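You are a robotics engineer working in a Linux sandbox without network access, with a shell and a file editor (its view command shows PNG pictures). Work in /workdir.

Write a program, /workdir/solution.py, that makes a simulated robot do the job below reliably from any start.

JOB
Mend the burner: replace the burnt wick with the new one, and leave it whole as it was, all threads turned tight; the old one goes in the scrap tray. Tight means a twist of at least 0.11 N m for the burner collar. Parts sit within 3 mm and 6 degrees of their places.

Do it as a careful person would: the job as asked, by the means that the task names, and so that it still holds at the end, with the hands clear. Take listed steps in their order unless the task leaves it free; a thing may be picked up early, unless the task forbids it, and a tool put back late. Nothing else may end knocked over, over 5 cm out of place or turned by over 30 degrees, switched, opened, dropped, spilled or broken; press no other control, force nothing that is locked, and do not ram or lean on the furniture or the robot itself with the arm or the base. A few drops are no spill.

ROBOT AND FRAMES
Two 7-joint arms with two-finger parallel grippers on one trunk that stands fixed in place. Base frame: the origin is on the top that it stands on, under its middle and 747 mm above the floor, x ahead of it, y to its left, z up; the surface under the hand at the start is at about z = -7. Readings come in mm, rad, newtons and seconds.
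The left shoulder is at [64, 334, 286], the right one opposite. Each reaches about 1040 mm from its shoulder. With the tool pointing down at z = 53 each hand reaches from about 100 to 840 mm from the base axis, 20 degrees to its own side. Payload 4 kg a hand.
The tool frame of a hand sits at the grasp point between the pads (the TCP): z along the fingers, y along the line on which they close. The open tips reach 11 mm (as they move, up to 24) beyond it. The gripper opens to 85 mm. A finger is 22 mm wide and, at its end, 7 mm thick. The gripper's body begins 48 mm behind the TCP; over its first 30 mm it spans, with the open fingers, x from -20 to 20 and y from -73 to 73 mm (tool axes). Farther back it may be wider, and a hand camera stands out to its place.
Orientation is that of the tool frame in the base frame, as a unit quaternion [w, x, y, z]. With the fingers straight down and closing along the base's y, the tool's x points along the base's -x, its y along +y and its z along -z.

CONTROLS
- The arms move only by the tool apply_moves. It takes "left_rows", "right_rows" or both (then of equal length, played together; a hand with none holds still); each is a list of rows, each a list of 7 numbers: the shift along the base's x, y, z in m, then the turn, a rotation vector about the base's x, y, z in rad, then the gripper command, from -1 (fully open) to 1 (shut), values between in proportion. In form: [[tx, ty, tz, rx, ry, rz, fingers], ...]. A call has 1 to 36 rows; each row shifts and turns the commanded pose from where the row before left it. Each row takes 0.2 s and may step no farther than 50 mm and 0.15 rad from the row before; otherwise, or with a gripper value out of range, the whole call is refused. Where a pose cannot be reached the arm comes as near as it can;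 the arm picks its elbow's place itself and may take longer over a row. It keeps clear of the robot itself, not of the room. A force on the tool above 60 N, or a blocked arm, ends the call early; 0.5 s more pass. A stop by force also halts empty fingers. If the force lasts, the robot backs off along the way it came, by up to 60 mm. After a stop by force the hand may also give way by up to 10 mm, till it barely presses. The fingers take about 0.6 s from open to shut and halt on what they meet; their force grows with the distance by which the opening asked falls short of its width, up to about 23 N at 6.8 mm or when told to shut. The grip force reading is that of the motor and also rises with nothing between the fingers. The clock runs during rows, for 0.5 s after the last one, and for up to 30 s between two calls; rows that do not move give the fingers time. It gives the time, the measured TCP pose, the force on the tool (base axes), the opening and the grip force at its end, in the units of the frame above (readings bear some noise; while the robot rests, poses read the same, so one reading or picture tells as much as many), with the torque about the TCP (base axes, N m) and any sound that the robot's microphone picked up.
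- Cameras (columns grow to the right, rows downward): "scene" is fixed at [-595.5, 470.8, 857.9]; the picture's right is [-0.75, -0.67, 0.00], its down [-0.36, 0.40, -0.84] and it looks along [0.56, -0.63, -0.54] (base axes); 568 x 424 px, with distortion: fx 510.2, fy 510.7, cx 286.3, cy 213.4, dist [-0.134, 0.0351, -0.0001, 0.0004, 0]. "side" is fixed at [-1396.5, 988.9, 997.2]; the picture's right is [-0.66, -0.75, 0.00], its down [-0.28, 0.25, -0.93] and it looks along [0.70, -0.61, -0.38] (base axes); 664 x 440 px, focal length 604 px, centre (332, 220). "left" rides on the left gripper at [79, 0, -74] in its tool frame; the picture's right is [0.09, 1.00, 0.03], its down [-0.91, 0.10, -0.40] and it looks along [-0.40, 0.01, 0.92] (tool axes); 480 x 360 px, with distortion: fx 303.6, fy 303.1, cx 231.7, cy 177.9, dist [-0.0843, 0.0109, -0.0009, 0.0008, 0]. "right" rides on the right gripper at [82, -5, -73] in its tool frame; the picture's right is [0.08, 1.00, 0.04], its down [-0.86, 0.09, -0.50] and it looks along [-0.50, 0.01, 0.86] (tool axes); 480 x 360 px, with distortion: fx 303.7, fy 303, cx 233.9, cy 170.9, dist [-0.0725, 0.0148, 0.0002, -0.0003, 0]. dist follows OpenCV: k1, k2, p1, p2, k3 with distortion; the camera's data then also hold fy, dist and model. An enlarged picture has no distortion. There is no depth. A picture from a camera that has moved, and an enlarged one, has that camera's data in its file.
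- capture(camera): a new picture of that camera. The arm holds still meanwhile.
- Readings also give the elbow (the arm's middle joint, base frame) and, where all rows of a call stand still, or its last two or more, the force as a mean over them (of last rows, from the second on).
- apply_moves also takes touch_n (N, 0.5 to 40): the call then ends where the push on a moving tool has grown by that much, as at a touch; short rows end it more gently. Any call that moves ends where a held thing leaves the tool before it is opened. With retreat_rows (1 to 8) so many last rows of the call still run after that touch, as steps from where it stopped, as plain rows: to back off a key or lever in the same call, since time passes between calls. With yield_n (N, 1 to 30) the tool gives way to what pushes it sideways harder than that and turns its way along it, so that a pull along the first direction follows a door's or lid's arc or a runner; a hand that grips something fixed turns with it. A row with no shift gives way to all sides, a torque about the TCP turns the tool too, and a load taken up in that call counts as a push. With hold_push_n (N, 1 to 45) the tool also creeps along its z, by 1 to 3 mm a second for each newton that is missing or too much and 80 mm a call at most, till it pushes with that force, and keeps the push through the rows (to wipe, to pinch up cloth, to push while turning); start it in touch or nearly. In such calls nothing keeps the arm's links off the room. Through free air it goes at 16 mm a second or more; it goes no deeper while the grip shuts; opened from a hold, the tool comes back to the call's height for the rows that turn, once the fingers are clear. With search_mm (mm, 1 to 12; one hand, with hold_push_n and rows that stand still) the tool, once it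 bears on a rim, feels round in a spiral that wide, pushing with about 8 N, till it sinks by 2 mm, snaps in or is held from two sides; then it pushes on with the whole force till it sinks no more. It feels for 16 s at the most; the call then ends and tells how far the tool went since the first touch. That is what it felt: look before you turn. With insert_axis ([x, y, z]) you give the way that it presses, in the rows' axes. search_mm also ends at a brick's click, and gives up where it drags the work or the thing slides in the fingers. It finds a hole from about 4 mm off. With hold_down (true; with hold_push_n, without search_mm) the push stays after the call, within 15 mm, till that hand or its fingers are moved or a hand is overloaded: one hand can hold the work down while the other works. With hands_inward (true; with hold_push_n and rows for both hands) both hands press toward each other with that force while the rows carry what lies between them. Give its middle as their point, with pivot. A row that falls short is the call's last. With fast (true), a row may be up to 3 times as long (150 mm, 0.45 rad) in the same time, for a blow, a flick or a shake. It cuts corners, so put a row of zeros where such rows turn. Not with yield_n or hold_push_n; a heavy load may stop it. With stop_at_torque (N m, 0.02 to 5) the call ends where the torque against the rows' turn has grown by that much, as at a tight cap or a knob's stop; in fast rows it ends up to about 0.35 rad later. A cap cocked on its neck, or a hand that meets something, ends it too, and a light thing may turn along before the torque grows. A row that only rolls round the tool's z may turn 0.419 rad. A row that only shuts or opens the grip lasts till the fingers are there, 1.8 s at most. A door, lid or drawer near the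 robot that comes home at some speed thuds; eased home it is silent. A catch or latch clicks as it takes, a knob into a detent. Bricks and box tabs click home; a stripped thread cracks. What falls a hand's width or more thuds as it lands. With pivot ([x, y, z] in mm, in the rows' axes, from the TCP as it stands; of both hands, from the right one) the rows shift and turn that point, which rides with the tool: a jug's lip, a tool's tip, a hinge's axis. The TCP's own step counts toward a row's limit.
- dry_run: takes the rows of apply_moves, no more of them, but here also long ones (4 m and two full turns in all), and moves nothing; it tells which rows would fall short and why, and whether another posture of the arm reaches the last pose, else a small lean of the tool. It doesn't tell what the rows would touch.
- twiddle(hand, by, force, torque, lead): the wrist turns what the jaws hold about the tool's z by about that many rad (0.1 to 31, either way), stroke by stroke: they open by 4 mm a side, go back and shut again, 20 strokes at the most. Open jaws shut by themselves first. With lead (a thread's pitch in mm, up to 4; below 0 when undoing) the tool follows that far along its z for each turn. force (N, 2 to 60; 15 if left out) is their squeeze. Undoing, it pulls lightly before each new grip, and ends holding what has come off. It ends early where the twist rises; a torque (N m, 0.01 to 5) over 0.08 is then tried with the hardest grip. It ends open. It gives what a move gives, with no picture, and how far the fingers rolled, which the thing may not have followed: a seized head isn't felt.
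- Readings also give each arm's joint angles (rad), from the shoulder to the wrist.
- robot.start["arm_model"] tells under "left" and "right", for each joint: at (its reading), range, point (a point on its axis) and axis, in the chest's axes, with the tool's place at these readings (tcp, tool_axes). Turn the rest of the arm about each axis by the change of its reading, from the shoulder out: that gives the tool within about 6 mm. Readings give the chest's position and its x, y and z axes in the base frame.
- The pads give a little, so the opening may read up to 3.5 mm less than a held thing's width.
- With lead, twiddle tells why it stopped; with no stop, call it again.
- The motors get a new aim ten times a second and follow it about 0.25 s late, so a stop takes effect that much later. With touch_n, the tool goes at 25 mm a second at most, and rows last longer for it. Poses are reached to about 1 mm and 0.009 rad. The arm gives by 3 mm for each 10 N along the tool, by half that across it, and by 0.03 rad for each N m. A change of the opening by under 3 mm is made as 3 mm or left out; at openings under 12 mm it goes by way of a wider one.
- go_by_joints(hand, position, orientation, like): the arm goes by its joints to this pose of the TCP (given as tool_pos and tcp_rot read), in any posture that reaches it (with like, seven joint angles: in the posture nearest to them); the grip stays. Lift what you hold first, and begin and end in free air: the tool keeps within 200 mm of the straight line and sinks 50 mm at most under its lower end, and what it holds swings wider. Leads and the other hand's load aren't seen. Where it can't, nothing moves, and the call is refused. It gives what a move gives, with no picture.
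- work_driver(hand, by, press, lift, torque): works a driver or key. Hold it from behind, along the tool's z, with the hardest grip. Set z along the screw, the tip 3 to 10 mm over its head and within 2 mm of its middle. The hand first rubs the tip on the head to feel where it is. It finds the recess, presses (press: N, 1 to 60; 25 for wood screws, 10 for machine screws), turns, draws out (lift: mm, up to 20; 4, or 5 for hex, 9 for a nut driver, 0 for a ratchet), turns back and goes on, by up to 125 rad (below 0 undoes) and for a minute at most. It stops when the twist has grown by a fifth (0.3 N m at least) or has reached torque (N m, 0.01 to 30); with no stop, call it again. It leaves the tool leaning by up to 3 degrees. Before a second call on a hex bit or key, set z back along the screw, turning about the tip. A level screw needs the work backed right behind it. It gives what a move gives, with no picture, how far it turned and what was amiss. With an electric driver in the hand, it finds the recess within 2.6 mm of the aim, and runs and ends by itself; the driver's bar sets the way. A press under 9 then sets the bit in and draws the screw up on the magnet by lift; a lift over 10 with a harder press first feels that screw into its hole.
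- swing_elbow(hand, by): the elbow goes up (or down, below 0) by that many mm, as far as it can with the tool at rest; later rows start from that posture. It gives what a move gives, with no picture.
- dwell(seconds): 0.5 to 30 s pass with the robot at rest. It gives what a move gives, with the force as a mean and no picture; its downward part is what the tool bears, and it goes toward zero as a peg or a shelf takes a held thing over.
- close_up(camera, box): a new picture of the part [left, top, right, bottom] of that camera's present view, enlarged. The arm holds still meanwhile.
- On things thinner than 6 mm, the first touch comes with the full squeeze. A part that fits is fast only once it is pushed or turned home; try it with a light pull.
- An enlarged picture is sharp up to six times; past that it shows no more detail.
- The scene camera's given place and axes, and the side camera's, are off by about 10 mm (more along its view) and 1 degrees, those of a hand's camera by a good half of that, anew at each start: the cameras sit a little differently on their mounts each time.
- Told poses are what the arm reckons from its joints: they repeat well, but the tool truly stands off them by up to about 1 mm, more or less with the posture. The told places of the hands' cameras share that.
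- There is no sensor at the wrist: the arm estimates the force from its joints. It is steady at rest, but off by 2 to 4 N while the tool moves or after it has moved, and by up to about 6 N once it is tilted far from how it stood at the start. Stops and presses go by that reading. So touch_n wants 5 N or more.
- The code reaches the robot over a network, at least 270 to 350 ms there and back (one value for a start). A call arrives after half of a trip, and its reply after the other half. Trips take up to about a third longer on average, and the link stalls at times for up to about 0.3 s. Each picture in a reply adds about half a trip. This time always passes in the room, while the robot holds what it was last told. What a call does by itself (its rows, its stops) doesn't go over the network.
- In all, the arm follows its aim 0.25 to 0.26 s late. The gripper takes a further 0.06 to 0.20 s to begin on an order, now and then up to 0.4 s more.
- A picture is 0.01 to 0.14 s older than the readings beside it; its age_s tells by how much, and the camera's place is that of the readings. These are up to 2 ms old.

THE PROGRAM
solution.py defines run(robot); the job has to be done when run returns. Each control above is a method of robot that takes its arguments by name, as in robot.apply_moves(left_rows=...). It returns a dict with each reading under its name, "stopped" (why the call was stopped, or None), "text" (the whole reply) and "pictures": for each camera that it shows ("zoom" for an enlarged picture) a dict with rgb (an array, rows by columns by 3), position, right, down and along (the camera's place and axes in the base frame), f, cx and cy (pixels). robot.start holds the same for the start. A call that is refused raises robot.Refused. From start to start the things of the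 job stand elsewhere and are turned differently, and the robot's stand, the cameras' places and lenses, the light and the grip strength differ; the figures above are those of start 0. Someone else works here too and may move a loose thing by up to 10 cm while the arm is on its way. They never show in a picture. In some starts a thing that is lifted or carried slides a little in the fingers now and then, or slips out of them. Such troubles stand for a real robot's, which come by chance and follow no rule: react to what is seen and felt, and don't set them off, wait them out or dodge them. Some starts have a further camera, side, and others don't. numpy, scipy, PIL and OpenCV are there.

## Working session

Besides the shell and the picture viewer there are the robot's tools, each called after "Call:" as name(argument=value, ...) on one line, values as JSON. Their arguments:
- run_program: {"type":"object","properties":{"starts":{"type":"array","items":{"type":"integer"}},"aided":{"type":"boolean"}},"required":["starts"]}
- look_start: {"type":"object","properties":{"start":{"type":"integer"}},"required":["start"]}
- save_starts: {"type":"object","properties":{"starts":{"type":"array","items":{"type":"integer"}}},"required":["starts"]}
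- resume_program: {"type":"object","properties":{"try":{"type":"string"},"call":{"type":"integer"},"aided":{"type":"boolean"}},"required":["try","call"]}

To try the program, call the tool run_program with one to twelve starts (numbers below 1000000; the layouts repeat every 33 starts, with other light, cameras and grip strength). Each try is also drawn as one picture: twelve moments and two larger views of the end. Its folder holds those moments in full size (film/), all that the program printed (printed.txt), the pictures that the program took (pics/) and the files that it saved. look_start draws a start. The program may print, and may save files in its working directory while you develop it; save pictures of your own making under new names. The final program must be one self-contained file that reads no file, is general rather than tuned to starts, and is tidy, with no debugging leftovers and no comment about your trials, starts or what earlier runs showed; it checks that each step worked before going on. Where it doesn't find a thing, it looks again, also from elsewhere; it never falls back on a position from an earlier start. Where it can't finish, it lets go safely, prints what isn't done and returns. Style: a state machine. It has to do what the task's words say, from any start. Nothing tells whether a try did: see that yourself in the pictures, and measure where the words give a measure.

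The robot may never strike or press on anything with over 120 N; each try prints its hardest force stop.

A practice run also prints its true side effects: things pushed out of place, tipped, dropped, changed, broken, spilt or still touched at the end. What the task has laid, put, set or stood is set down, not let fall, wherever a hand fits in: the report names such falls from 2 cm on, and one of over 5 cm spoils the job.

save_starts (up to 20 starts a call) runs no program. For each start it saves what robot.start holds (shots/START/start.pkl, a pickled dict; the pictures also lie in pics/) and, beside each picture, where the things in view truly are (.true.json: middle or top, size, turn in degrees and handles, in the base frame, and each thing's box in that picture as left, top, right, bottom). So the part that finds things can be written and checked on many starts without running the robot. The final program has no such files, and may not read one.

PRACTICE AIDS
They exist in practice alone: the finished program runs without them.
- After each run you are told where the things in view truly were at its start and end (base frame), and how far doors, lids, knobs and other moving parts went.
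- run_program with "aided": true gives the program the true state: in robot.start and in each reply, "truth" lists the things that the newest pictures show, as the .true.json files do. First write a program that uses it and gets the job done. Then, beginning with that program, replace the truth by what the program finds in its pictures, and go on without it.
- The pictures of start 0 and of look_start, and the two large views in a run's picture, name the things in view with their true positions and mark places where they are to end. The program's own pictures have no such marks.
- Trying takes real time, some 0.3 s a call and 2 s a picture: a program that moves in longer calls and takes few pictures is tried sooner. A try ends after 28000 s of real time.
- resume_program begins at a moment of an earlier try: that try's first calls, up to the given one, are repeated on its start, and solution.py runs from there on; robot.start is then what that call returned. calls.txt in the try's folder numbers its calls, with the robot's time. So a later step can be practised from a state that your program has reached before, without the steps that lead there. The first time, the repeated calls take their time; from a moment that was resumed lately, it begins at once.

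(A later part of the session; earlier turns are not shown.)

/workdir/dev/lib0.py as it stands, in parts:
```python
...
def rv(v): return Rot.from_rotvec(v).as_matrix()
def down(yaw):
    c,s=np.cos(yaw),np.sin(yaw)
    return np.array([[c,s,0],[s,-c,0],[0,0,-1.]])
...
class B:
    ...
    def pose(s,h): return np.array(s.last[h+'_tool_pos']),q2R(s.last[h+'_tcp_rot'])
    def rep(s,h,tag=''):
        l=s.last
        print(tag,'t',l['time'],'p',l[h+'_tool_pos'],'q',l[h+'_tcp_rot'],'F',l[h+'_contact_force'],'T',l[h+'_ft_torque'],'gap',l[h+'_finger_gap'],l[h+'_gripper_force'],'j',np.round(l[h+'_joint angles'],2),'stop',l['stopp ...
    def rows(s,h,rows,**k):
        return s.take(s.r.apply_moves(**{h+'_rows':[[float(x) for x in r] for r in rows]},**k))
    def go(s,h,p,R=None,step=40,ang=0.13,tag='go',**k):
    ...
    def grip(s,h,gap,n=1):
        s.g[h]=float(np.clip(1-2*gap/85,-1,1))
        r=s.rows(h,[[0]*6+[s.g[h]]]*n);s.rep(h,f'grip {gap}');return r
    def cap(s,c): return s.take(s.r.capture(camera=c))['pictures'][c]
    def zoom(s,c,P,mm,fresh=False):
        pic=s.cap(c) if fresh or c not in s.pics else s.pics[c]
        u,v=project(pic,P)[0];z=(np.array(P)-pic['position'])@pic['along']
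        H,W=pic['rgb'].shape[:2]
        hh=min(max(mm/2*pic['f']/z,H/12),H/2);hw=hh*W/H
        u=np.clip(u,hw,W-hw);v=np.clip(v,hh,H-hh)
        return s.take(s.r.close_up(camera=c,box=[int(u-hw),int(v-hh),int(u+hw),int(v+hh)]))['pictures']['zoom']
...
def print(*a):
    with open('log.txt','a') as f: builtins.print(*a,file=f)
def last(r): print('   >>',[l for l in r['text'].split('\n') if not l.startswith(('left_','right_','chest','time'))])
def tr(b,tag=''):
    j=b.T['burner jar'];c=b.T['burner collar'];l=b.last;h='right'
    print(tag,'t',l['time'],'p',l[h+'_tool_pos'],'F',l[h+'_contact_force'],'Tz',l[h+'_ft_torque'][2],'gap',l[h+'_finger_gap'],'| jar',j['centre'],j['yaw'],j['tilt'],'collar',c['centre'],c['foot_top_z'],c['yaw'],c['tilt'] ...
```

```bash
cd /workdir; cat > dev/e2.py <<'E'
def run(robot):
    b=B(robot);h='right';b.g[h]=1
    b.cap(h)
    for F in (30,15):
        for i in range(2): b.rows(h,[[0,0,0,0,0,0,1]]*5,hold_push_n=F)
        sg=1
        for T in (0.2,0.3,0.4,0.5,0.6,0.7,0.8):
            for k in range(2):
                b.rows(h,[[0,0,0,0,0,0,1]]*3+[[0,0,0,0,0,sg*0.05,1]]*5,hold_push_n=F,stop_at_torque=T)
                print(F,T,sg,b.last[h+'_contact_force'],b.last[h+'_ft_torque'][2],b.T['burner jar']['yaw'],(b.last['stopped'] or '')[:90])
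            sg=-sg
    for F in (8,):
        for i in range(2): b.rows(h,[[0,0,0,0,0,0,1]]*5,hold_push_n=F)
    b.rows(h,[[0,0,0.002,0,0,0,1]]*3);tr(b,'LIFT')
    b.grip(h,45)
    b.rows(h,[[0,0,0.01,0,0,0,b.g[h]]]*6);tr(b,'LIFT')
    sg=1
    for T in (0.03,0.05,0.08,0.12,0.2,0.3):
        for k in range(2):
            b.rows(h,[[0,0,0,0,0,0,b.g[h]]]*3+[[0,0,0,0,0,sg*0.05,b.g[h]]]*10,stop_at_torque=T)
            print('air',T,sg,b.last[h+'_ft_torque'][2],(b.last['stopped'] or '')[:90])
        sg=-sg
    rng=np.random.default_rng(0)
    p0,R=b.pose(h);R=down(np.arctan2(R[1,0],R[0,0]))
    for k in range(4):
        t=p0+[0,0,15]+rng.uniform(-12,12,3)
        out=[]
        for i in range(4):
            p,R0=b.pose(h);w=Rot.from_matrix(R@R0.T).as_rotvec()
            b.rows(h,[[*(t-p)/1000,*w,b.g[h]]]+[[0]*6+[b.g[h]]]*(0 if k<2 else 5));p,R0=b.pose(h)
            out.append(np.r_[p-t,1000*Rot.from_matrix(R@R0.T).as_rotvec()].round(1).tolist())
        b.cap(h);p,R0=b.pose(h)
        print(out,p-t)
E
cat dev/lib0.py dev/e2.py > solution.py
```

```text
(no output)
```

Call:
resume_program(try="runs/012_start2", call=60, aided=true)

```text
start 2: the program ran to its end; ended at 247 s after 70 calls; force stops 0; side effects: none; picture: runs/013_start2/film.png
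truly, at the start (base frame, mm): burner jar middle [563.0, -587.0, 27.0], turned -58.0 degrees; new wick middle [455.0, -500.0, 2.0], turned -172.0 degrees; wind guard middle [563.0, -587.0, 66.0], turned -58.0 degrees; snuffer cap middle [563.0, -587.0, 87.0], turned -58.0 degrees; burner collar middle [563.0, -587.0, 59.0], turned -58.0 degrees; burnt wick middle [563.0, -587.0, 47.0], turned -58.0 degrees; scrap tray top [411.0, -346.0, -2.0], turned -46.0 degrees; thumb nut middle [357.0, -23.0, 19.0], turned -34.0 degrees; rubber pad middle [416.0, -105.0, 10.0], turned -28.0 degrees; wick stand middle [617.0, -710.0, 14.0], turned -106.0 degrees; wooden block middle [416.0, -105.0, 0.0], turned -28.0 degrees; mould carton middle [518.0, 96.0, 28.0], turned -56.0 degrees; thumb nut middle [315.0, 5.0, 19.0], turned -34.0 degrees; guide pin middle [280.0, 29.0, 19.0], turned -34.0 degrees; pin block middle [302.0, 14.0, 2.0], turned -34.0 degrees; scrap tray middle [411.0, -346.0, 7.0], turned -46.0 degrees
truly, at the end (base frame, mm): burner jar middle [598.0, -596.0, 27.0], turned 111.0 degrees; new wick middle [455.0, -500.0, 2.0], turned -172.0 degrees; wind guard middle [524.0, -707.0, 15.0], turned -52.0 degrees; snuffer cap middle [474.0, -656.0, 16.0], turned -58.0 degrees; burner collar middle [598.0, -596.0, 59.0], turned 107.0 degrees; burnt wick middle [598.0, -596.0, 47.0], turned 111.0 degrees; scrap tray top [411.0, -346.0, -2.0], turned -46.0 degrees; wick stand middle [617.0, -710.0, 14.0], turned -106.0 degrees; leaflet middle [764.0, -398.0, 135.0], turned -41.0 degrees; scrap tray middle [411.0, -346.0, 7.0], turned -46.0 degrees; thumb nut middle [357.0, -23.0, 19.0], turned -34.0 degrees; rubber pad middle [416.0, -105.0, 10.0], turned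 -28.0 degrees; wooden block middle [416.0, -105.0, 0.0], turned -28.0 degrees; mould carton middle [518.0, 96.0, 28.0], turned -56.0 degrees; thumb nut middle [315.0, 5.0, 19.0], turned -34.0 degrees; guide pin middle [280.0, 29.0, 19.0], turned -34.0 degrees
```

```bash
cd /workdir; d=$(ls -d runs/*|tail -1); cut -c1-500 $d/log.txt | grep -v ^grip | sed 's/\.0\b//g'; tail -1 $d/calls.txt
```

```text
30 0.2 1 [-1.4, 0.7, 1.9] 0.04 67 stopped in row 6 (right hand): the torque grew by the amount asked; the commanded pose is 
30 0.2 1 [-1.4, 1.1, 0.5] -0.02 70 stopped in row 6 (right hand): the torque grew by the amount asked; the commanded pose is 
30 0.3 -1 [-1.5, 4.3, 3] 0.12 64 stopped in row 6 (right hand): the torque grew by the amount asked; the commanded pose is 
30 0.3 -1 [-1, 1.5, 3.6] 0.1 58 stopped in row 7 (right hand): the torque grew by the amount asked; the commanded pose is 
30 0.4 1 [1.2, 3, 29.2] -0.21 72 
30 0.4 1 [-0.5, 3.3, 31.8] -0.18 86 
30 0.5 -1 [-2.7, -0.3, 31.9] 0.46 73 
30 0.5 -1 [-3.6, 0.4, 30] 0.34 59 
30 0.6 1 [3, 0.6, 29.6] -0.01 72 
30 0.6 1 [0.1, 3, 31.1] -0.21 86 
30 0.7 -1 [-1.8, 2, 30.3] 0.52 73 
30 0.7 -1 [-2.9, -0.8, 27.8] 0.35 59 
30 0.8 1 [2.7, 1.6, 31.9] -0.17 72 
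30 0.8 1 [0.5, 3.3, 30.3] -0.06 86 
15 0.2 1 [0.4, 1, 0.4] 0.11 100 stopped in row 8 (right hand): the torque grew by the amount asked; the commanded pose is 
15 0.2 1 [0.5, -0.5, -1.7] 0.02 101 stopped in row 5 (right hand): the torque grew by the amount asked; the commanded pose is 
15 0.3 -1 [-1.9, 1.2, -1.6] 0.09 97 stopped in row 6 (right hand): the torque grew by the amount asked; the commanded pose is 
15 0.3 -1 [-4.1, -1.1, 13.8] 0.19 83 
15 0.4 1 [-1, 3.3, 16.1] -0.04 97 
15 0.4 1 [1.5, 2, 14.1] 0.01 112 
15 0.5 -1 [0.2, -1.2, 15.3] 0.12 97 
15 0.5 -1 [-3.2, -0.3, 14.6] 0.3 83 
15 0.6 1 [0.1, 0.6, 13.8] -0.1 97 
15 0.6 1 [-0.6, 3.8, 15.2] -0.1 111 
15 0.7 -1 [-4, -1.3, 16.4] 0.15 98 
15 0.7 -1 [-4.2, -0.8, 17.3] 0.29 84 
15 0.8 1 [-1.5, 3.1, 16.3] -0.07 97 
15 0.8 1 [1.6, 1.1, 14.1] -0.15 111 
LIFT t 182.5 p [596.8, -597.2, 75.1] F [4, 0.3, 1.6] Tz 0.09 gap 30.8 | jar [598, -596, 28] 111 0 collar [598, -596, 59] [52, 66] 107 0 rel 356 
LIFT t 185.6 p [595.2, -597.8, 133.9] F [-0.7, 2.1, -2] Tz -0.02 gap 45.2 | jar [598, -596, 27] 111 0 collar [598, -596, 59] [52, 66] 107 0 rel 356 
air 0.03 1 0.1 
air 0.03 1 -0.01 stopped in row 6 (right hand): the torque grew by the amount asked; the commanded pose is 
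air 0.05 -1 0.05 stopped in row 5 (right hand): the torque grew by the amount asked; the commanded pose is 
air 0.05 -1 0.17 stopped in row 6 (right hand): the torque grew by the amount asked; the commanded pose is 
air 0.08 1 0.15 stopped in row 10 (right hand): the torque grew by the amount asked; the commanded pose is
air 0.08 1 0.12 stopped in row 8 (right hand): the torque grew by the amount asked; the commanded pose is 
air 0.12 -1 0.05 stopped in row 8 (right hand): the torque grew by the amount asked; the commanded pose is 
air 0.12 -1 0.25 stopped in row 13 (right hand): the torque grew by the amount asked; the commanded pose is
air 0.2 1 0.03 stopped in row 12 (right hand): the torque grew by the amount asked; the commanded pose is
air 0.2 1 0.02 
air 0.3 -1 0.2 
air 0.3 -1 0.06 
[[0.1, 0, 0.4, 1.8, 0.9, 0], [0, 0.1, 0.2, 1.8, 0.9, -1.7], [0.6, 0.3, -0.6, -2.6, -3.6, -1.7], [-0.8, -0.6, -0.6, -2.6, -3.6, -1.7]] [-0.79 -0.57 -0.58]
[[-0.4, 0.8, -0.1, 6.2, 5.5, -1.7], [0.9, -0.5, 0.2, -2.6, -3.6, 7.2], [0.2, 0.6, 0.5, -4.5, 4.4, -1.7], [0.1, -0.6, 0.5, 6.3, -3.5, -1.7]] [ 0.1  -0.62  0.49]
[[-0.5, 0.3, -0.4, -0.9, -2.7, -1.7], [0.4, -0, -0, -2.8, 5.3, -1.7], [-0.6, 0.1, -0.1, -2.6, -3.6, 7.2], [0.6, -0, -0.1, 6.3, -3.5, -1.7]] [ 0.64 -0.01 -0.15]
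[[-0.6, -0.2, 0, -2.8, 5.3, -1.7], [0.3, -0.1, -0.1, -0.9, -2.7, -1.7], [0.3, -0.1, 0, -0.9, -2.7, -1.7], [0.2, -0.1, -0.1, -2.8, 5.3, 7.2]] [ 0.16 -0.08 -0.07]
130 246.4 s capture
```

```bash
cd /workdir; cat > dev/e2.py <<'E'
def run(robot):
    b=B(robot);h='right'
    b.cap(h)
    J=b.T['burner jar'];c=np.array(J['centre'][:2]);z0=J['foot_top_z'][0];S=J['size'][0]/60
    b.grip(h,17)
    b.rows(h,[[0,0,0,0,0,0.4,b.g[h]]]*10)
    R=down(np.pi*0.85+4)
    b.go(h,[*c,z0+75*S+28],R,step=20)
    b.go(h,[*c,z0+75*S+18],R,step=1,touch_n=5)
    g=b.g[h]
    b.zoom('scene',[*c,z0+70],100)
    for F in (10,10,20,20,20,30,30,30,40,40,40,40):
        r=b.rows(h,[[0,0,0,0,0,0,g]]*4+[[0,0,0,0,0,-0.05,g]]*5,hold_push_n=F);tr(b,f'push {F}')
        if len(r['text'].split('\n'))>21:last(r)
    b.zoom('scene',[*c,z0+70],100)
    for F in (20,20,30,30,40,40,40):
        r=b.rows(h,[[0,0,0,0,0,0,g]]*6+[[0,0,0,0,0,0.05,g]]*5,hold_push_n=F);tr(b,f'undo {F}')
    for F in (40,)*10:
        r=b.rows(h,[[0,0,0,0,0,0,g]]*3+[[0,0,0,0,0,-0.05,g]]*4,hold_push_n=F);tr(b,f'redo {F}')
    b.rows(h,[[0,0,0.004,0,0,0,g]]*4+[[0,0,0.01,0,0,0,g]]*5);tr(b,'LIFT')
E
cat dev/lib0.py dev/e2.py > solution.py
```

```text
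(no output)
```

Call:
resume_program(try="runs/006_start2", call=36, aided=true)

```text
start 2: the program ran to its end; ended at 140 s after 38 calls; force stops 0; side effects: the hand isn't clear of lamp wick burnt; picture: runs/014_start2/film.png
truly, at the start (base frame, mm): burner jar middle [563.0, -587.0, 27.0], turned -58.0 degrees; new wick middle [455.0, -500.0, 2.0], turned -172.0 degrees; wind guard middle [563.0, -587.0, 66.0], turned -58.0 degrees; snuffer cap middle [563.0, -587.0, 87.0], turned -58.0 degrees; burner collar middle [563.0, -587.0, 59.0], turned -58.0 degrees; burnt wick middle [563.0, -587.0, 47.0], turned -58.0 degrees; scrap tray top [411.0, -346.0, -2.0], turned -46.0 degrees; thumb nut middle [357.0, -23.0, 19.0], turned -34.0 degrees; rubber pad middle [416.0, -105.0, 10.0], turned -28.0 degrees; wick stand middle [617.0, -710.0, 14.0], turned -106.0 degrees; wooden block middle [416.0, -105.0, 0.0], turned -28.0 degrees; mould carton middle [518.0, 96.0, 28.0], turned -56.0 degrees; thumb nut middle [315.0, 5.0, 19.0], turned -34.0 degrees; guide pin middle [280.0, 29.0, 19.0], turned -34.0 degrees; pin block middle [302.0, 14.0, 2.0], turned -34.0 degrees; scrap tray middle [411.0, -346.0, 7.0], turned -46.0 degrees
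truly, at the end (base frame, mm): burner jar middle [574.0, -587.0, 27.0], turned -100.0 degrees; new wick middle [455.0, -500.0, 2.0], turned -172.0 degrees; wind guard middle [524.0, -707.0, 15.0], turned -52.0 degrees; snuffer cap middle [474.0, -656.0, 16.0], turned -58.0 degrees; burner collar middle [574.0, -587.0, 59.0], turned -129.0 degrees; burnt wick middle [574.0, -587.0, 47.0], turned -101.0 degrees; scrap tray top [411.0, -346.0, -2.0], turned -46.0 degrees; wick stand middle [617.0, -710.0, 14.0], turned -106.0 degrees; leaflet middle [764.0, -398.0, 135.0], turned -41.0 degrees; scrap tray middle [411.0, -346.0, 7.0], turned -46.0 degrees; thumb nut middle [357.0, -23.0, 19.0], turned -34.0 degrees; rubber pad middle [416.0, -105.0, 10.0], turned -28.0 degrees; wooden block middle [416.0, -105.0, 0.0], turned -28.0 degrees; mould carton middle [518.0, 96.0, 28.0], turned -56.0 degrees; thumb nut middle [315.0, 5.0, 19.0], turned -34.0 degrees; guide pin middle [280.0, 29.0, 19.0], turned -34.0 degrees
```

```bash
cd /workdir; d=$(ls -d runs/*|tail -1); cut -c1-500 $d/log.txt | grep -v ^grip | sed 's/\.0\b//g'; tail -1 $d/calls.txt
```

```text
go [ 563.  -586.    93.2] t 57.1 p [563.3, -585.5, 93.2] q [-0.002, 0.981, 0.192, -0.001] F [0.1, 0, -0.8] T [-0.13, -0.16, 0.13] gap 16.7 0 j [-0.99  1.17 -1.25  1.32  1.09  1.39  0.17] stop None
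go [ 563.  -586.    83.2] t 59.4 p [563.7, -585.8, 89.8] q [-0.002, 0.981, 0.192, -0.001] F [-0.8, 2.1, 1.2] T [-0.41, -0.14, 0.27] gap 16.7 0.1 j [-0.99  1.17 -1.24  1.32  1.09  1.38  0.17] stop stopped in row 7 (right hand): the force on the tool changed by as much as was asked; the commanded pose now lies on the row's line, as far along as the tool got
push 10 t 62.8 p [564, -586.3, 89.6] F [-0.7, 0.9, 9.3] Tz 0.14 gap 17.3 | jar [564, -586, 27] -61 0 collar [564, -586, 59] [52, 66] -64 0 rel 357 
push 10 t 65.4 p [564.4, -586.2, 89.7] F [0.2, -0.6, 8.8] Tz 0.27 gap 17.3 | jar [565, -585, 27] -65 0 collar [565, -585, 59] [52, 66] -69 0 rel 356 
push 20 t 68 p [565.6, -586.8, 89.7] F [-0.8, 0.5, 21.6] Tz 0.1 gap 17.3 | jar [566, -585, 27] -67 0 collar [566, -585, 59] [52, 65] -73 0 rel 354 
push 20 t 70.6 p [565.8, -587.5, 89.5] F [-2.1, -1, 20.5] Tz 0.37 gap 17.7 | jar [566, -585, 27] -68 0 collar [566, -585, 59] [52, 65] -74 0 rel 354 
push 20 t 73.2 p [565.6, -587.7, 89.4] F [-0.1, -1.5, 19] Tz 0.38 gap 17.3 | jar [566, -585, 27] -69 0 collar [566, -585, 59] [52, 65] -83 0 rel 346 
push 30 t 76.3 p [567.4, -587.4, 89.2] F [-3.7, -0.2, 28.6] Tz 0.1 gap 19.2 | jar [567, -585, 27] -70 0 collar [567, -585, 59] [52, 65] -86 0 rel 344 
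push 30 t 79.4 p [567.2, -588.5, 89.1] F [-0.9, 0.8, 29.7] Tz 0.09 gap 16.3 | jar [567, -585, 27] -70 0 collar [567, -585, 58] [52, 65] -89 0 rel 341 
push 30 t 82.6 p [566.5, -589.4, 88.8] F [-1.4, -1.9, 28.8] Tz 0.15 gap 19.2 | jar [567, -585, 27] -71 0 collar [567, -585, 58] [52, 65] -93 0 rel 338 
push 40 t 85.2 p [567, -590.2, 89.3] F [-7.3, -0.4, 40.1] Tz 0.24 gap 14.4 | jar [568, -585, 27] -72 0 collar [568, -585, 58] [52, 65] -98 0 rel 334 
push 40 t 87.7 p [566.8, -589.9, 89.3] F [-7.5, -0.5, 40.9] Tz 0.47 gap 14.4 | jar [569, -584, 27] -75 0 collar [569, -584, 58] [52, 65] -102 0 rel 333 
push 40 t 90.2 p [565.7, -590.3, 89.9] F [-2.2, -0.1, 3.4] Tz 0.1 gap 17.7 | jar [570, -584, 27] -75 0 collar [570, -584, 59] [52, 66] -104 0 rel 331 stopped in row 9 (right hand): the held thing left the tool; the commanded pose is now the measured one
push 40 t 92.7 p [568.6, -593, 89.3] F [-9.7, 1.6, 40.5] Tz 0.36 gap 18.8 | jar [574, -585, 27] -77 0 collar [574, -585, 58] [52, 65] -105 0 rel 332 
undo 20 t 96.7 p [570.1, -590.9, 89.7] F [-1.2, 2.7, 18.1] Tz 0.04 gap 12 | jar [575, -586, 27] -76 0 collar [575, -586, 58] [52, 65] -104 0 rel 332 
undo 20 t 100.3 p [571.9, -591.2, 89.2] F [-0.6, 1.7, 17.2] Tz 0.07 gap 17.3 | jar [575, -586, 27] -75 0 collar [575, -586, 59] [52, 65] -102 0 rel 333 
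undo 30 t 103.8 p [572.1, -591.2, 89] F [-0.3, 0.6, 28.2] Tz 0.27 gap 15.6 | jar [575, -586, 27] -73 0 collar [575, -586, 58] [52, 65] -100 0 rel 333 
undo 30 t 106.8 p [573.4, -591.9, 89.2] F [0, 3.3, 27.9] Tz 0 gap 15.6 | jar [575, -586, 27] -73 0 collar [575, -586, 59] [52, 65] -87 0 rel 346 
undo 40 t 109.8 p [574.7, -592.1, 89] F [-1.5, 0.7, 40.4] Tz -0.01 gap 16 | jar [575, -586, 27] -72 0 collar [575, -586, 59] [52, 65] -73 0 rel 359 
undo 40 t 112.7 p [575.8, -592.1, 89.1] F [2.3, 3.4, 39] Tz 0.09 gap 16.7 | jar [575, -586, 27] -72 0 collar [575, -586, 59] [52, 66] -59 0 rel 13 
undo 40 t 115.7 p [577, -591.7, 89.4] F [2.4, 0, 38.8] Tz 0.05 gap 16.3 | jar [575, -586, 27] -72 0 collar [575, -586, 59] [52, 66] -44 0 rel 28 
redo 40 t 117.9 p [576, -592.1, 89] F [-0.6, 2, 40.5] Tz 0.06 gap 16.3 | jar [575, -586, 27] -72 0 collar [575, -586, 59] [52, 66] -55 0 rel 17 
redo 40 t 120.1 p [574.9, -592.1, 89.3] F [-0.5, 0.9, 40.1] Tz 0.04 gap 16 | jar [575, -587, 27] -72 0 collar [575, -587, 59] [52, 65] -67 0 rel 5 
redo 40 t 122.3 p [573.9, -592.5, 89] F [-2, 1.4, 40.3] Tz 0.31 gap 16 | jar [575, -587, 27] -72 0 collar [575, -587, 59] [52, 65] -78 0 rel 354 
redo 40 t 124.5 p [573.7, -592.7, 89] F [-4.7, 2.9, 41.8] Tz 0.33 gap 16 | jar [575, -587, 27] -73 0 collar [575, -587, 59] [52, 65] -86 0 rel 347 
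redo 40 t 126.7 p [572.8, -592.9, 89.1] F [-5.8, 2.5, 40.4] Tz 0.4 gap 16.3 | jar [576, -587, 27] -74 0 collar [576, -587, 59] [52, 65] -88 0 rel 346 
redo 40 t 128.8 p [572.3, -592.9, 89] F [-5.5, 2.5, 39.5] Tz 0.45 gap 16 | jar [577, -587, 27] -76 0 collar [577, -587, 59] [52, 65] -90 0 rel 346 
redo 40 t 131 p [572.9, -592.3, 88.9] F [-5.1, 4.4, 39.3] Tz 0.5 gap 16.3 | jar [578, -587, 27] -80 0 collar [578, -587, 58] [52, 65] -100 0 rel 340 
redo 40 t 133.2 p [573.6, -591.9, 89] F [-4.8, 3.9, 39.8] Tz 0.2 gap 15.6 | jar [580, -587, 27] -85 0 collar [580, -587, 58] [52, 65] -109 0 rel 336 
redo 40 t 135.4 p [574.6, -591.7, 88.9] F [-2, 1.5, 39.9] Tz 0.2 gap 16 | jar [583, -588, 27] -91 0 collar [583, -588, 58] [52, 65] -118 0 rel 333 
redo 40 t 137.6 p [576, -592.3, 88.8] F [-0.9, 3.8, 39.4] Tz 0.32 gap 16 | jar [585, -590, 27] -99 0 collar [585, -590, 58] [51, 65] -128 0 rel 331 
LIFT t 139.7 p [566.9, -590.6, 112.4] F [0.3, 1.7, -0.6] Tz 0.07 gap 17.3 | jar [574, -587, 27] -100 0 collar [574, -587, 59] [52, 66] -129 0 rel 331 stopped in row 8 (right hand): the held thing left the tool; the commanded pose is now the measured one
74 139.7 s apply_moves
```

```bash
cd /workdir; cat > dev/lib1.py <<'E'
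class C(B):
    def __init__(s,robot):
        B.__init__(s,robot);s.cmd={h:s.pose(h) for h in('left','right')};s.rel=0
    def rows(s,h,rows,**k):
        r=B.rows(s,h,rows,**k);p,R=s.cmd[h]
        for w in rows: p=p+1000*np.array(w[:3]);R=rv(w[3:6])@R
        if r['stopped']: p,R=s.pose(h)
        s.cmd[h]=(p,R);return r
    def sync(s,h): s.cmd[h]=(s.pose(h)[0],s.cmd[h][1])
    def go(s,h,p,R=None,step=40,ang=0.13,tag='go',**k):
        p0,R0=s.cmd[h]
        d=np.array(p)-p0; w=np.zeros(3) if R is None else Rot.from_matrix(R@R0.T).as_rotvec()
        n=int(max(1,np.ceil(np.linalg.norm(d)/step),np.ceil(np.linalg.norm(w)/ang)))
        rows=[[*(d/n/1000),*(w/n),s.g[h]]]*n
        while rows:
            r=s.rows(h,rows[:36],**k);rows=rows[36:]
            if r['stopped']:break
        if np.linalg.norm(s.pose(h)[0]-p)>2 and not k: s.rep(h,f'{tag} {np.round(p,1)}');last(r)
        return r
    def grip(s,h,gap,n=1):
        s.g[h]=float(np.clip(1-2*gap/85,-1,1))
        return s.rows(h,[[0]*6+[s.g[h]]]*n)
    def turn(s,h,a,n,wait=0,**k):
        return s.rows(h,[[0,0,0,0,0,0,s.g[h]]]*wait+[[0,0,0,0,0,a/n,s.g[h]]]*n,**k)
    def tr(s,h,tag=''):
        j=s.T['burner jar'];c=s.T['burner collar'];l=s.last
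        s.rel+=(c['yaw']-j['yaw']-s.rel+180)%360-180
        print(tag,'p',l[h+'_tool_pos'],'F',l[h+'_contact_force'][2],'Tz',l[h+'_ft_torque'][2],'gap',l[h+'_finger_gap'],'| jar',j['centre'],j['yaw'],'col',c['foot_top_z'],c['tilt'],'rel',s.rel,(l['stopped'] or '')[:70],[x for x in l['text'].split('\n') if 'sound' in x or 'hear' in x])
    def at(s,n): return np.array(s.T[n]['centre'][:2])
E
cat > dev/e3.py <<'E'
def run(robot):
    b=C(robot)
    J=b.T['burner jar'];c=b.at('burner jar');z0=J['foot_top_z'][0];S=J['size'][2]/70
    h='right' if c[1]<-500 else 'left'
    base=np.array([60,330 if h=='left' else -330])
    if h=='left': b.go('right',[350,-620,380])
    u=(base-c)/np.linalg.norm(base-c);y0=np.arctan2(u[1],u[0])+(-0.9)
    R=down(y0)
    b.go(h,[*c,340],R);b.grip(h,35)
    b.go(h,[*c,z0+120.5*S+10],R,step=20);b.grip(h,0)
    b.go(h,[*c,z0+120.5*S+62],R,step=10)
    pc=c+u*70
    b.go(h,[*pc,z0+120.5*S+62],R,step=20)
    b.go(h,[*pc,z0+45.5*S+11],R,step=20);b.grip(h,35)
    b.go(h,[*pc,z0+170],R);b.grip(h,75);b.go(h,[*c,z0+170],R)
    b.go(h,[*c,z0+97*S+0],R,step=20);b.grip(h,50*S-4)
    b.go(h,[*c,z0+97*S+70],R,step=10);b.go(h,[*pc,z0+97*S+70],R,step=20)
    b.go(h,[*pc,z0+43*S+1],R,step=20);b.grip(h,75)
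    b.go(h,[*pc,z0+160],R);b.go(h,[*c,z0+150],R);b.cap(h);c=b.at('burner jar')
    zg=z0+63*S+24
    def side(a,n,F,wait=4,tag='side',parts=1,dz=0):
        c=b.at('burner jar');b.go(h,[*c,zg+dz],step=20);b.grip(h,0)
        for i in range(parts): b.turn(h,a/parts,n,wait if i==0 else 1,hold_push_n=F);b.tr(h,f'{tag} {F} {a}')
        b.rows(h,[[0]*6+[1]]*4,hold_push_n=1);b.grip(h,45);b.sync(h)
    b.grip(h,45);b.turn(h,1.5,5);b.tr(h,f'S {S} start');print('gripforce')
    side(-0.3,4,12);print(b.last[h+'_gripper_force'])
    def tip(a,n,F,gap,parts):
        c=b.at('burner jar');b.go(h,[*c,z0+75*S+26],step=20);b.grip(h,gap)
        for i in range(parts): b.turn(h,a/parts,n,7 if i==0 else 1,hold_push_n=F);b.tr(h,f'tip {F} {a} {gap}')
        b.rows(h,[[0]*6+[b.g[h]]]*8,hold_push_n=1);b.rows(h,[[0,0,.001,0,0,0,b.g[h]]]);b.tr(h,'eased');b.grip(h,45);b.sync(h)
    tip(-0.9,4,30,0,3)
    tip(0.9,4,36,0,3)
    b.go(h,[*b.at('burner jar'),zg+15]);b.turn(h,-1.2,4)
    for k in range(3):
        side(4.4,6,6,parts=2,dz=k)
        if k<2: b.turn(h,-4.4,11)
    c=b.at('burner collar');b.go(h,[*c,zg+3]);b.grip(h,0);b.go(h,[*c,zg+50],step=10);b.tr(h,'lifted')
    b.go(h,[*c,zg+8],step=10);b.tr(h,'lowered');b.go(h,[*c,zg-3],step=2,touch_n=5);b.tr(h,'touch')
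    for i in range(4): b.turn(h,-1.1,4,3,hold_push_n=6);b.tr(h,'on')
    b.rows(h,[[0]*6+[1]]*4,hold_push_n=1);b.grip(h,45);b.sync(h)
    for k in range(2):
        b.go(h,[*b.at('burner jar'),zg+3]);b.turn(h,4.4,11)
        side(-4.4,4,6,parts=4,dz=1-k)
    b.go(h,[*b.at('burner jar'),zg+3]);b.turn(h,3,11)
    side(-0.3,4,12)
    tip(-0.9,4,30,0,3)
    b.go(h,[*c,z0+250]);b.tr(h,'end')
E
cat dev/lib0.py dev/lib1.py dev/e3.py > solution.py
```

```text
(no output)
```

Call:
run_program(starts=[5,20,14], aided=true)

```text
start 5: the program ran to its end; ended at 256 s after 112 calls; force stops 0; side effects: wick stand was pushed out of place; lamp collar was turned back after it was tightened; picture: runs/015_start5/film.png
truly, at the start (base frame, mm): burner jar middle [547.0, -640.0, 34.0], turned -38.0 degrees; new wick middle [458.0, -585.0, 7.0], turned 93.0 degrees; wind guard middle [547.0, -640.0, 75.0], turned -38.0 degrees; snuffer cap middle [547.0, -640.0, 98.0], turned -38.0 degrees; burner collar middle [547.0, -640.0, 67.0], turned -38.0 degrees; burnt wick middle [547.0, -640.0, 55.0], turned -38.0 degrees; scrap tray top [444.0, -367.0, 3.0], turned -44.0 degrees; scrap tray middle [444.0, -367.0, 12.0], turned -44.0 degrees; rubber pad middle [395.0, -136.0, 14.0], turned -48.0 degrees; thumb nut middle [316.0, -41.0, 22.0], turned -19.0 degrees; wooden block middle [395.0, -136.0, 4.0], turned -48.0 degrees; mould carton middle [621.0, 42.0, 43.0], turned -49.0 degrees; thumb nut middle [271.0, -25.0, 22.0], turned -19.0 degrees; leaflet middle [723.0, -524.0, 125.0], turned -45.0 degrees; guide pin middle [233.0, -11.0, 22.0], turned -19.0 degrees; pin block middle [257.0, -20.0, 6.0], turned -19.0 degrees
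truly, at the end (base frame, mm): burner jar middle [793.0, -695.0, 39.0], turned -43.0 degrees; new wick middle [458.0, -585.0, 7.0], turned 93.0 degrees; wind guard middle [788.0, -702.0, 79.0], turned -85.0 degrees; snuffer cap middle [785.0, -706.0, 102.0], turned -20.0 degrees; burner collar middle [790.0, -701.0, 72.0], turned 2.0 degrees; scrap tray top [444.0, -367.0, 3.0], turned -44.0 degrees; wick stand middle [828.0, -655.0, 19.0], turned -32.0 degrees; leaflet middle [760.0, -465.0, 125.0], turned -32.0 degrees; rubber pad middle [395.0, -136.0, 14.0], turned -48.0 degrees; thumb nut middle [316.0, -41.0, 22.0], turned -19.0 degrees; wooden block middle [395.0, -136.0, 4.0], turned -48.0 degrees; mould carton middle [621.0, 42.0, 43.0], turned -49.0 degrees; thumb nut middle [271.0, -25.0, 22.0], turned -19.0 degrees; guide pin middle [233.0, -11.0, 22.0], turned -19.0 degrees; pin block middle [257.0, -20.0, 6.0], turned -19.0 degrees; guide pin middle [195.0, 2.0, 22.0], turned -19.0 degrees

start 20: the program ran to its end; ended at 222 s after 113 calls; force stops 0; side effects: none; picture: runs/015_start20/film.png
truly, at the start (base frame, mm): burner jar middle [281.0, -193.0, 29.0], turned -67.0 degrees; new wick middle [194.0, -63.0, 2.0], turned -76.0 degrees; wind guard middle [281.0, -193.0, 69.0], turned -67.0 degrees; snuffer cap middle [281.0, -193.0, 92.0], turned -67.0 degrees; burner collar middle [281.0, -193.0, 62.0], turned -67.0 degrees; scrap tray top [276.0, 76.0, -2.0], turned -104.0 degrees; leaflet middle [488.0, -113.0, 121.0], turned -74.0 degrees; scrap tray middle [276.0, 76.0, 7.0], turned -104.0 degrees
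truly, at the end (base frame, mm): burner jar middle [38.0, 186.0, 29.0], turned -134.0 degrees; new wick middle [194.0, -63.0, 2.0], turned -76.0 degrees; wind guard middle [37.0, 186.0, 69.0], turned 101.0 degrees; snuffer cap middle [37.0, 185.0, 92.0], turned -133.0 degrees; burner collar middle [38.0, 186.0, 62.0], turned -134.0 degrees; scrap tray top [276.0, 76.0, -2.0], turned -104.0 degrees; scrap tray middle [276.0, 76.0, 7.0], turned -104.0 degrees

start 14: the program ran to its end; ended at 240 s after 113 calls; force stops 0; side effects: lamp guard is still touched; picture: runs/015_start14/film.png
truly, at the start (base frame, mm): burner jar middle [153.0, -207.0, 27.0], turned -64.0 degrees; new wick middle [365.0, -298.0, 3.0], turned 4.0 degrees; wind guard middle [153.0, -207.0, 63.0], turned -64.0 degrees; snuffer cap middle [153.0, -207.0, 83.0], turned -64.0 degrees; burnt wick middle [153.0, -207.0, 45.0], turned -64.0 degrees; scrap tray top [272.0, 77.0, -1.0], turned -97.0 degrees; leaflet middle [497.0, 2.0, 130.0], turned -86.0 degrees; scrap tray middle [272.0, 77.0, 8.0], turned -97.0 degrees
truly, at the end (base frame, mm): burner jar middle [74.0, -129.0, 27.0], turned -113.0 degrees; new wick middle [365.0, -298.0, 3.0], turned 4.0 degrees; wind guard middle [75.0, -129.0, 243.0], turned -135.0 degrees; snuffer cap middle [74.0, -129.0, 83.0], turned -107.0 degrees; burner collar middle [74.0, -129.0, 56.0], turned -113.0 degrees; burnt wick middle [74.0, -129.0, 45.0], turned -113.0 degrees; scrap tray top [272.0, 77.0, -1.0], turned -97.0 degrees; wick stand middle [249.0, -296.0, 14.0], turned -85.0 degrees; scrap tray middle [272.0, 77.0, 8.0], turned -97.0 degrees
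```

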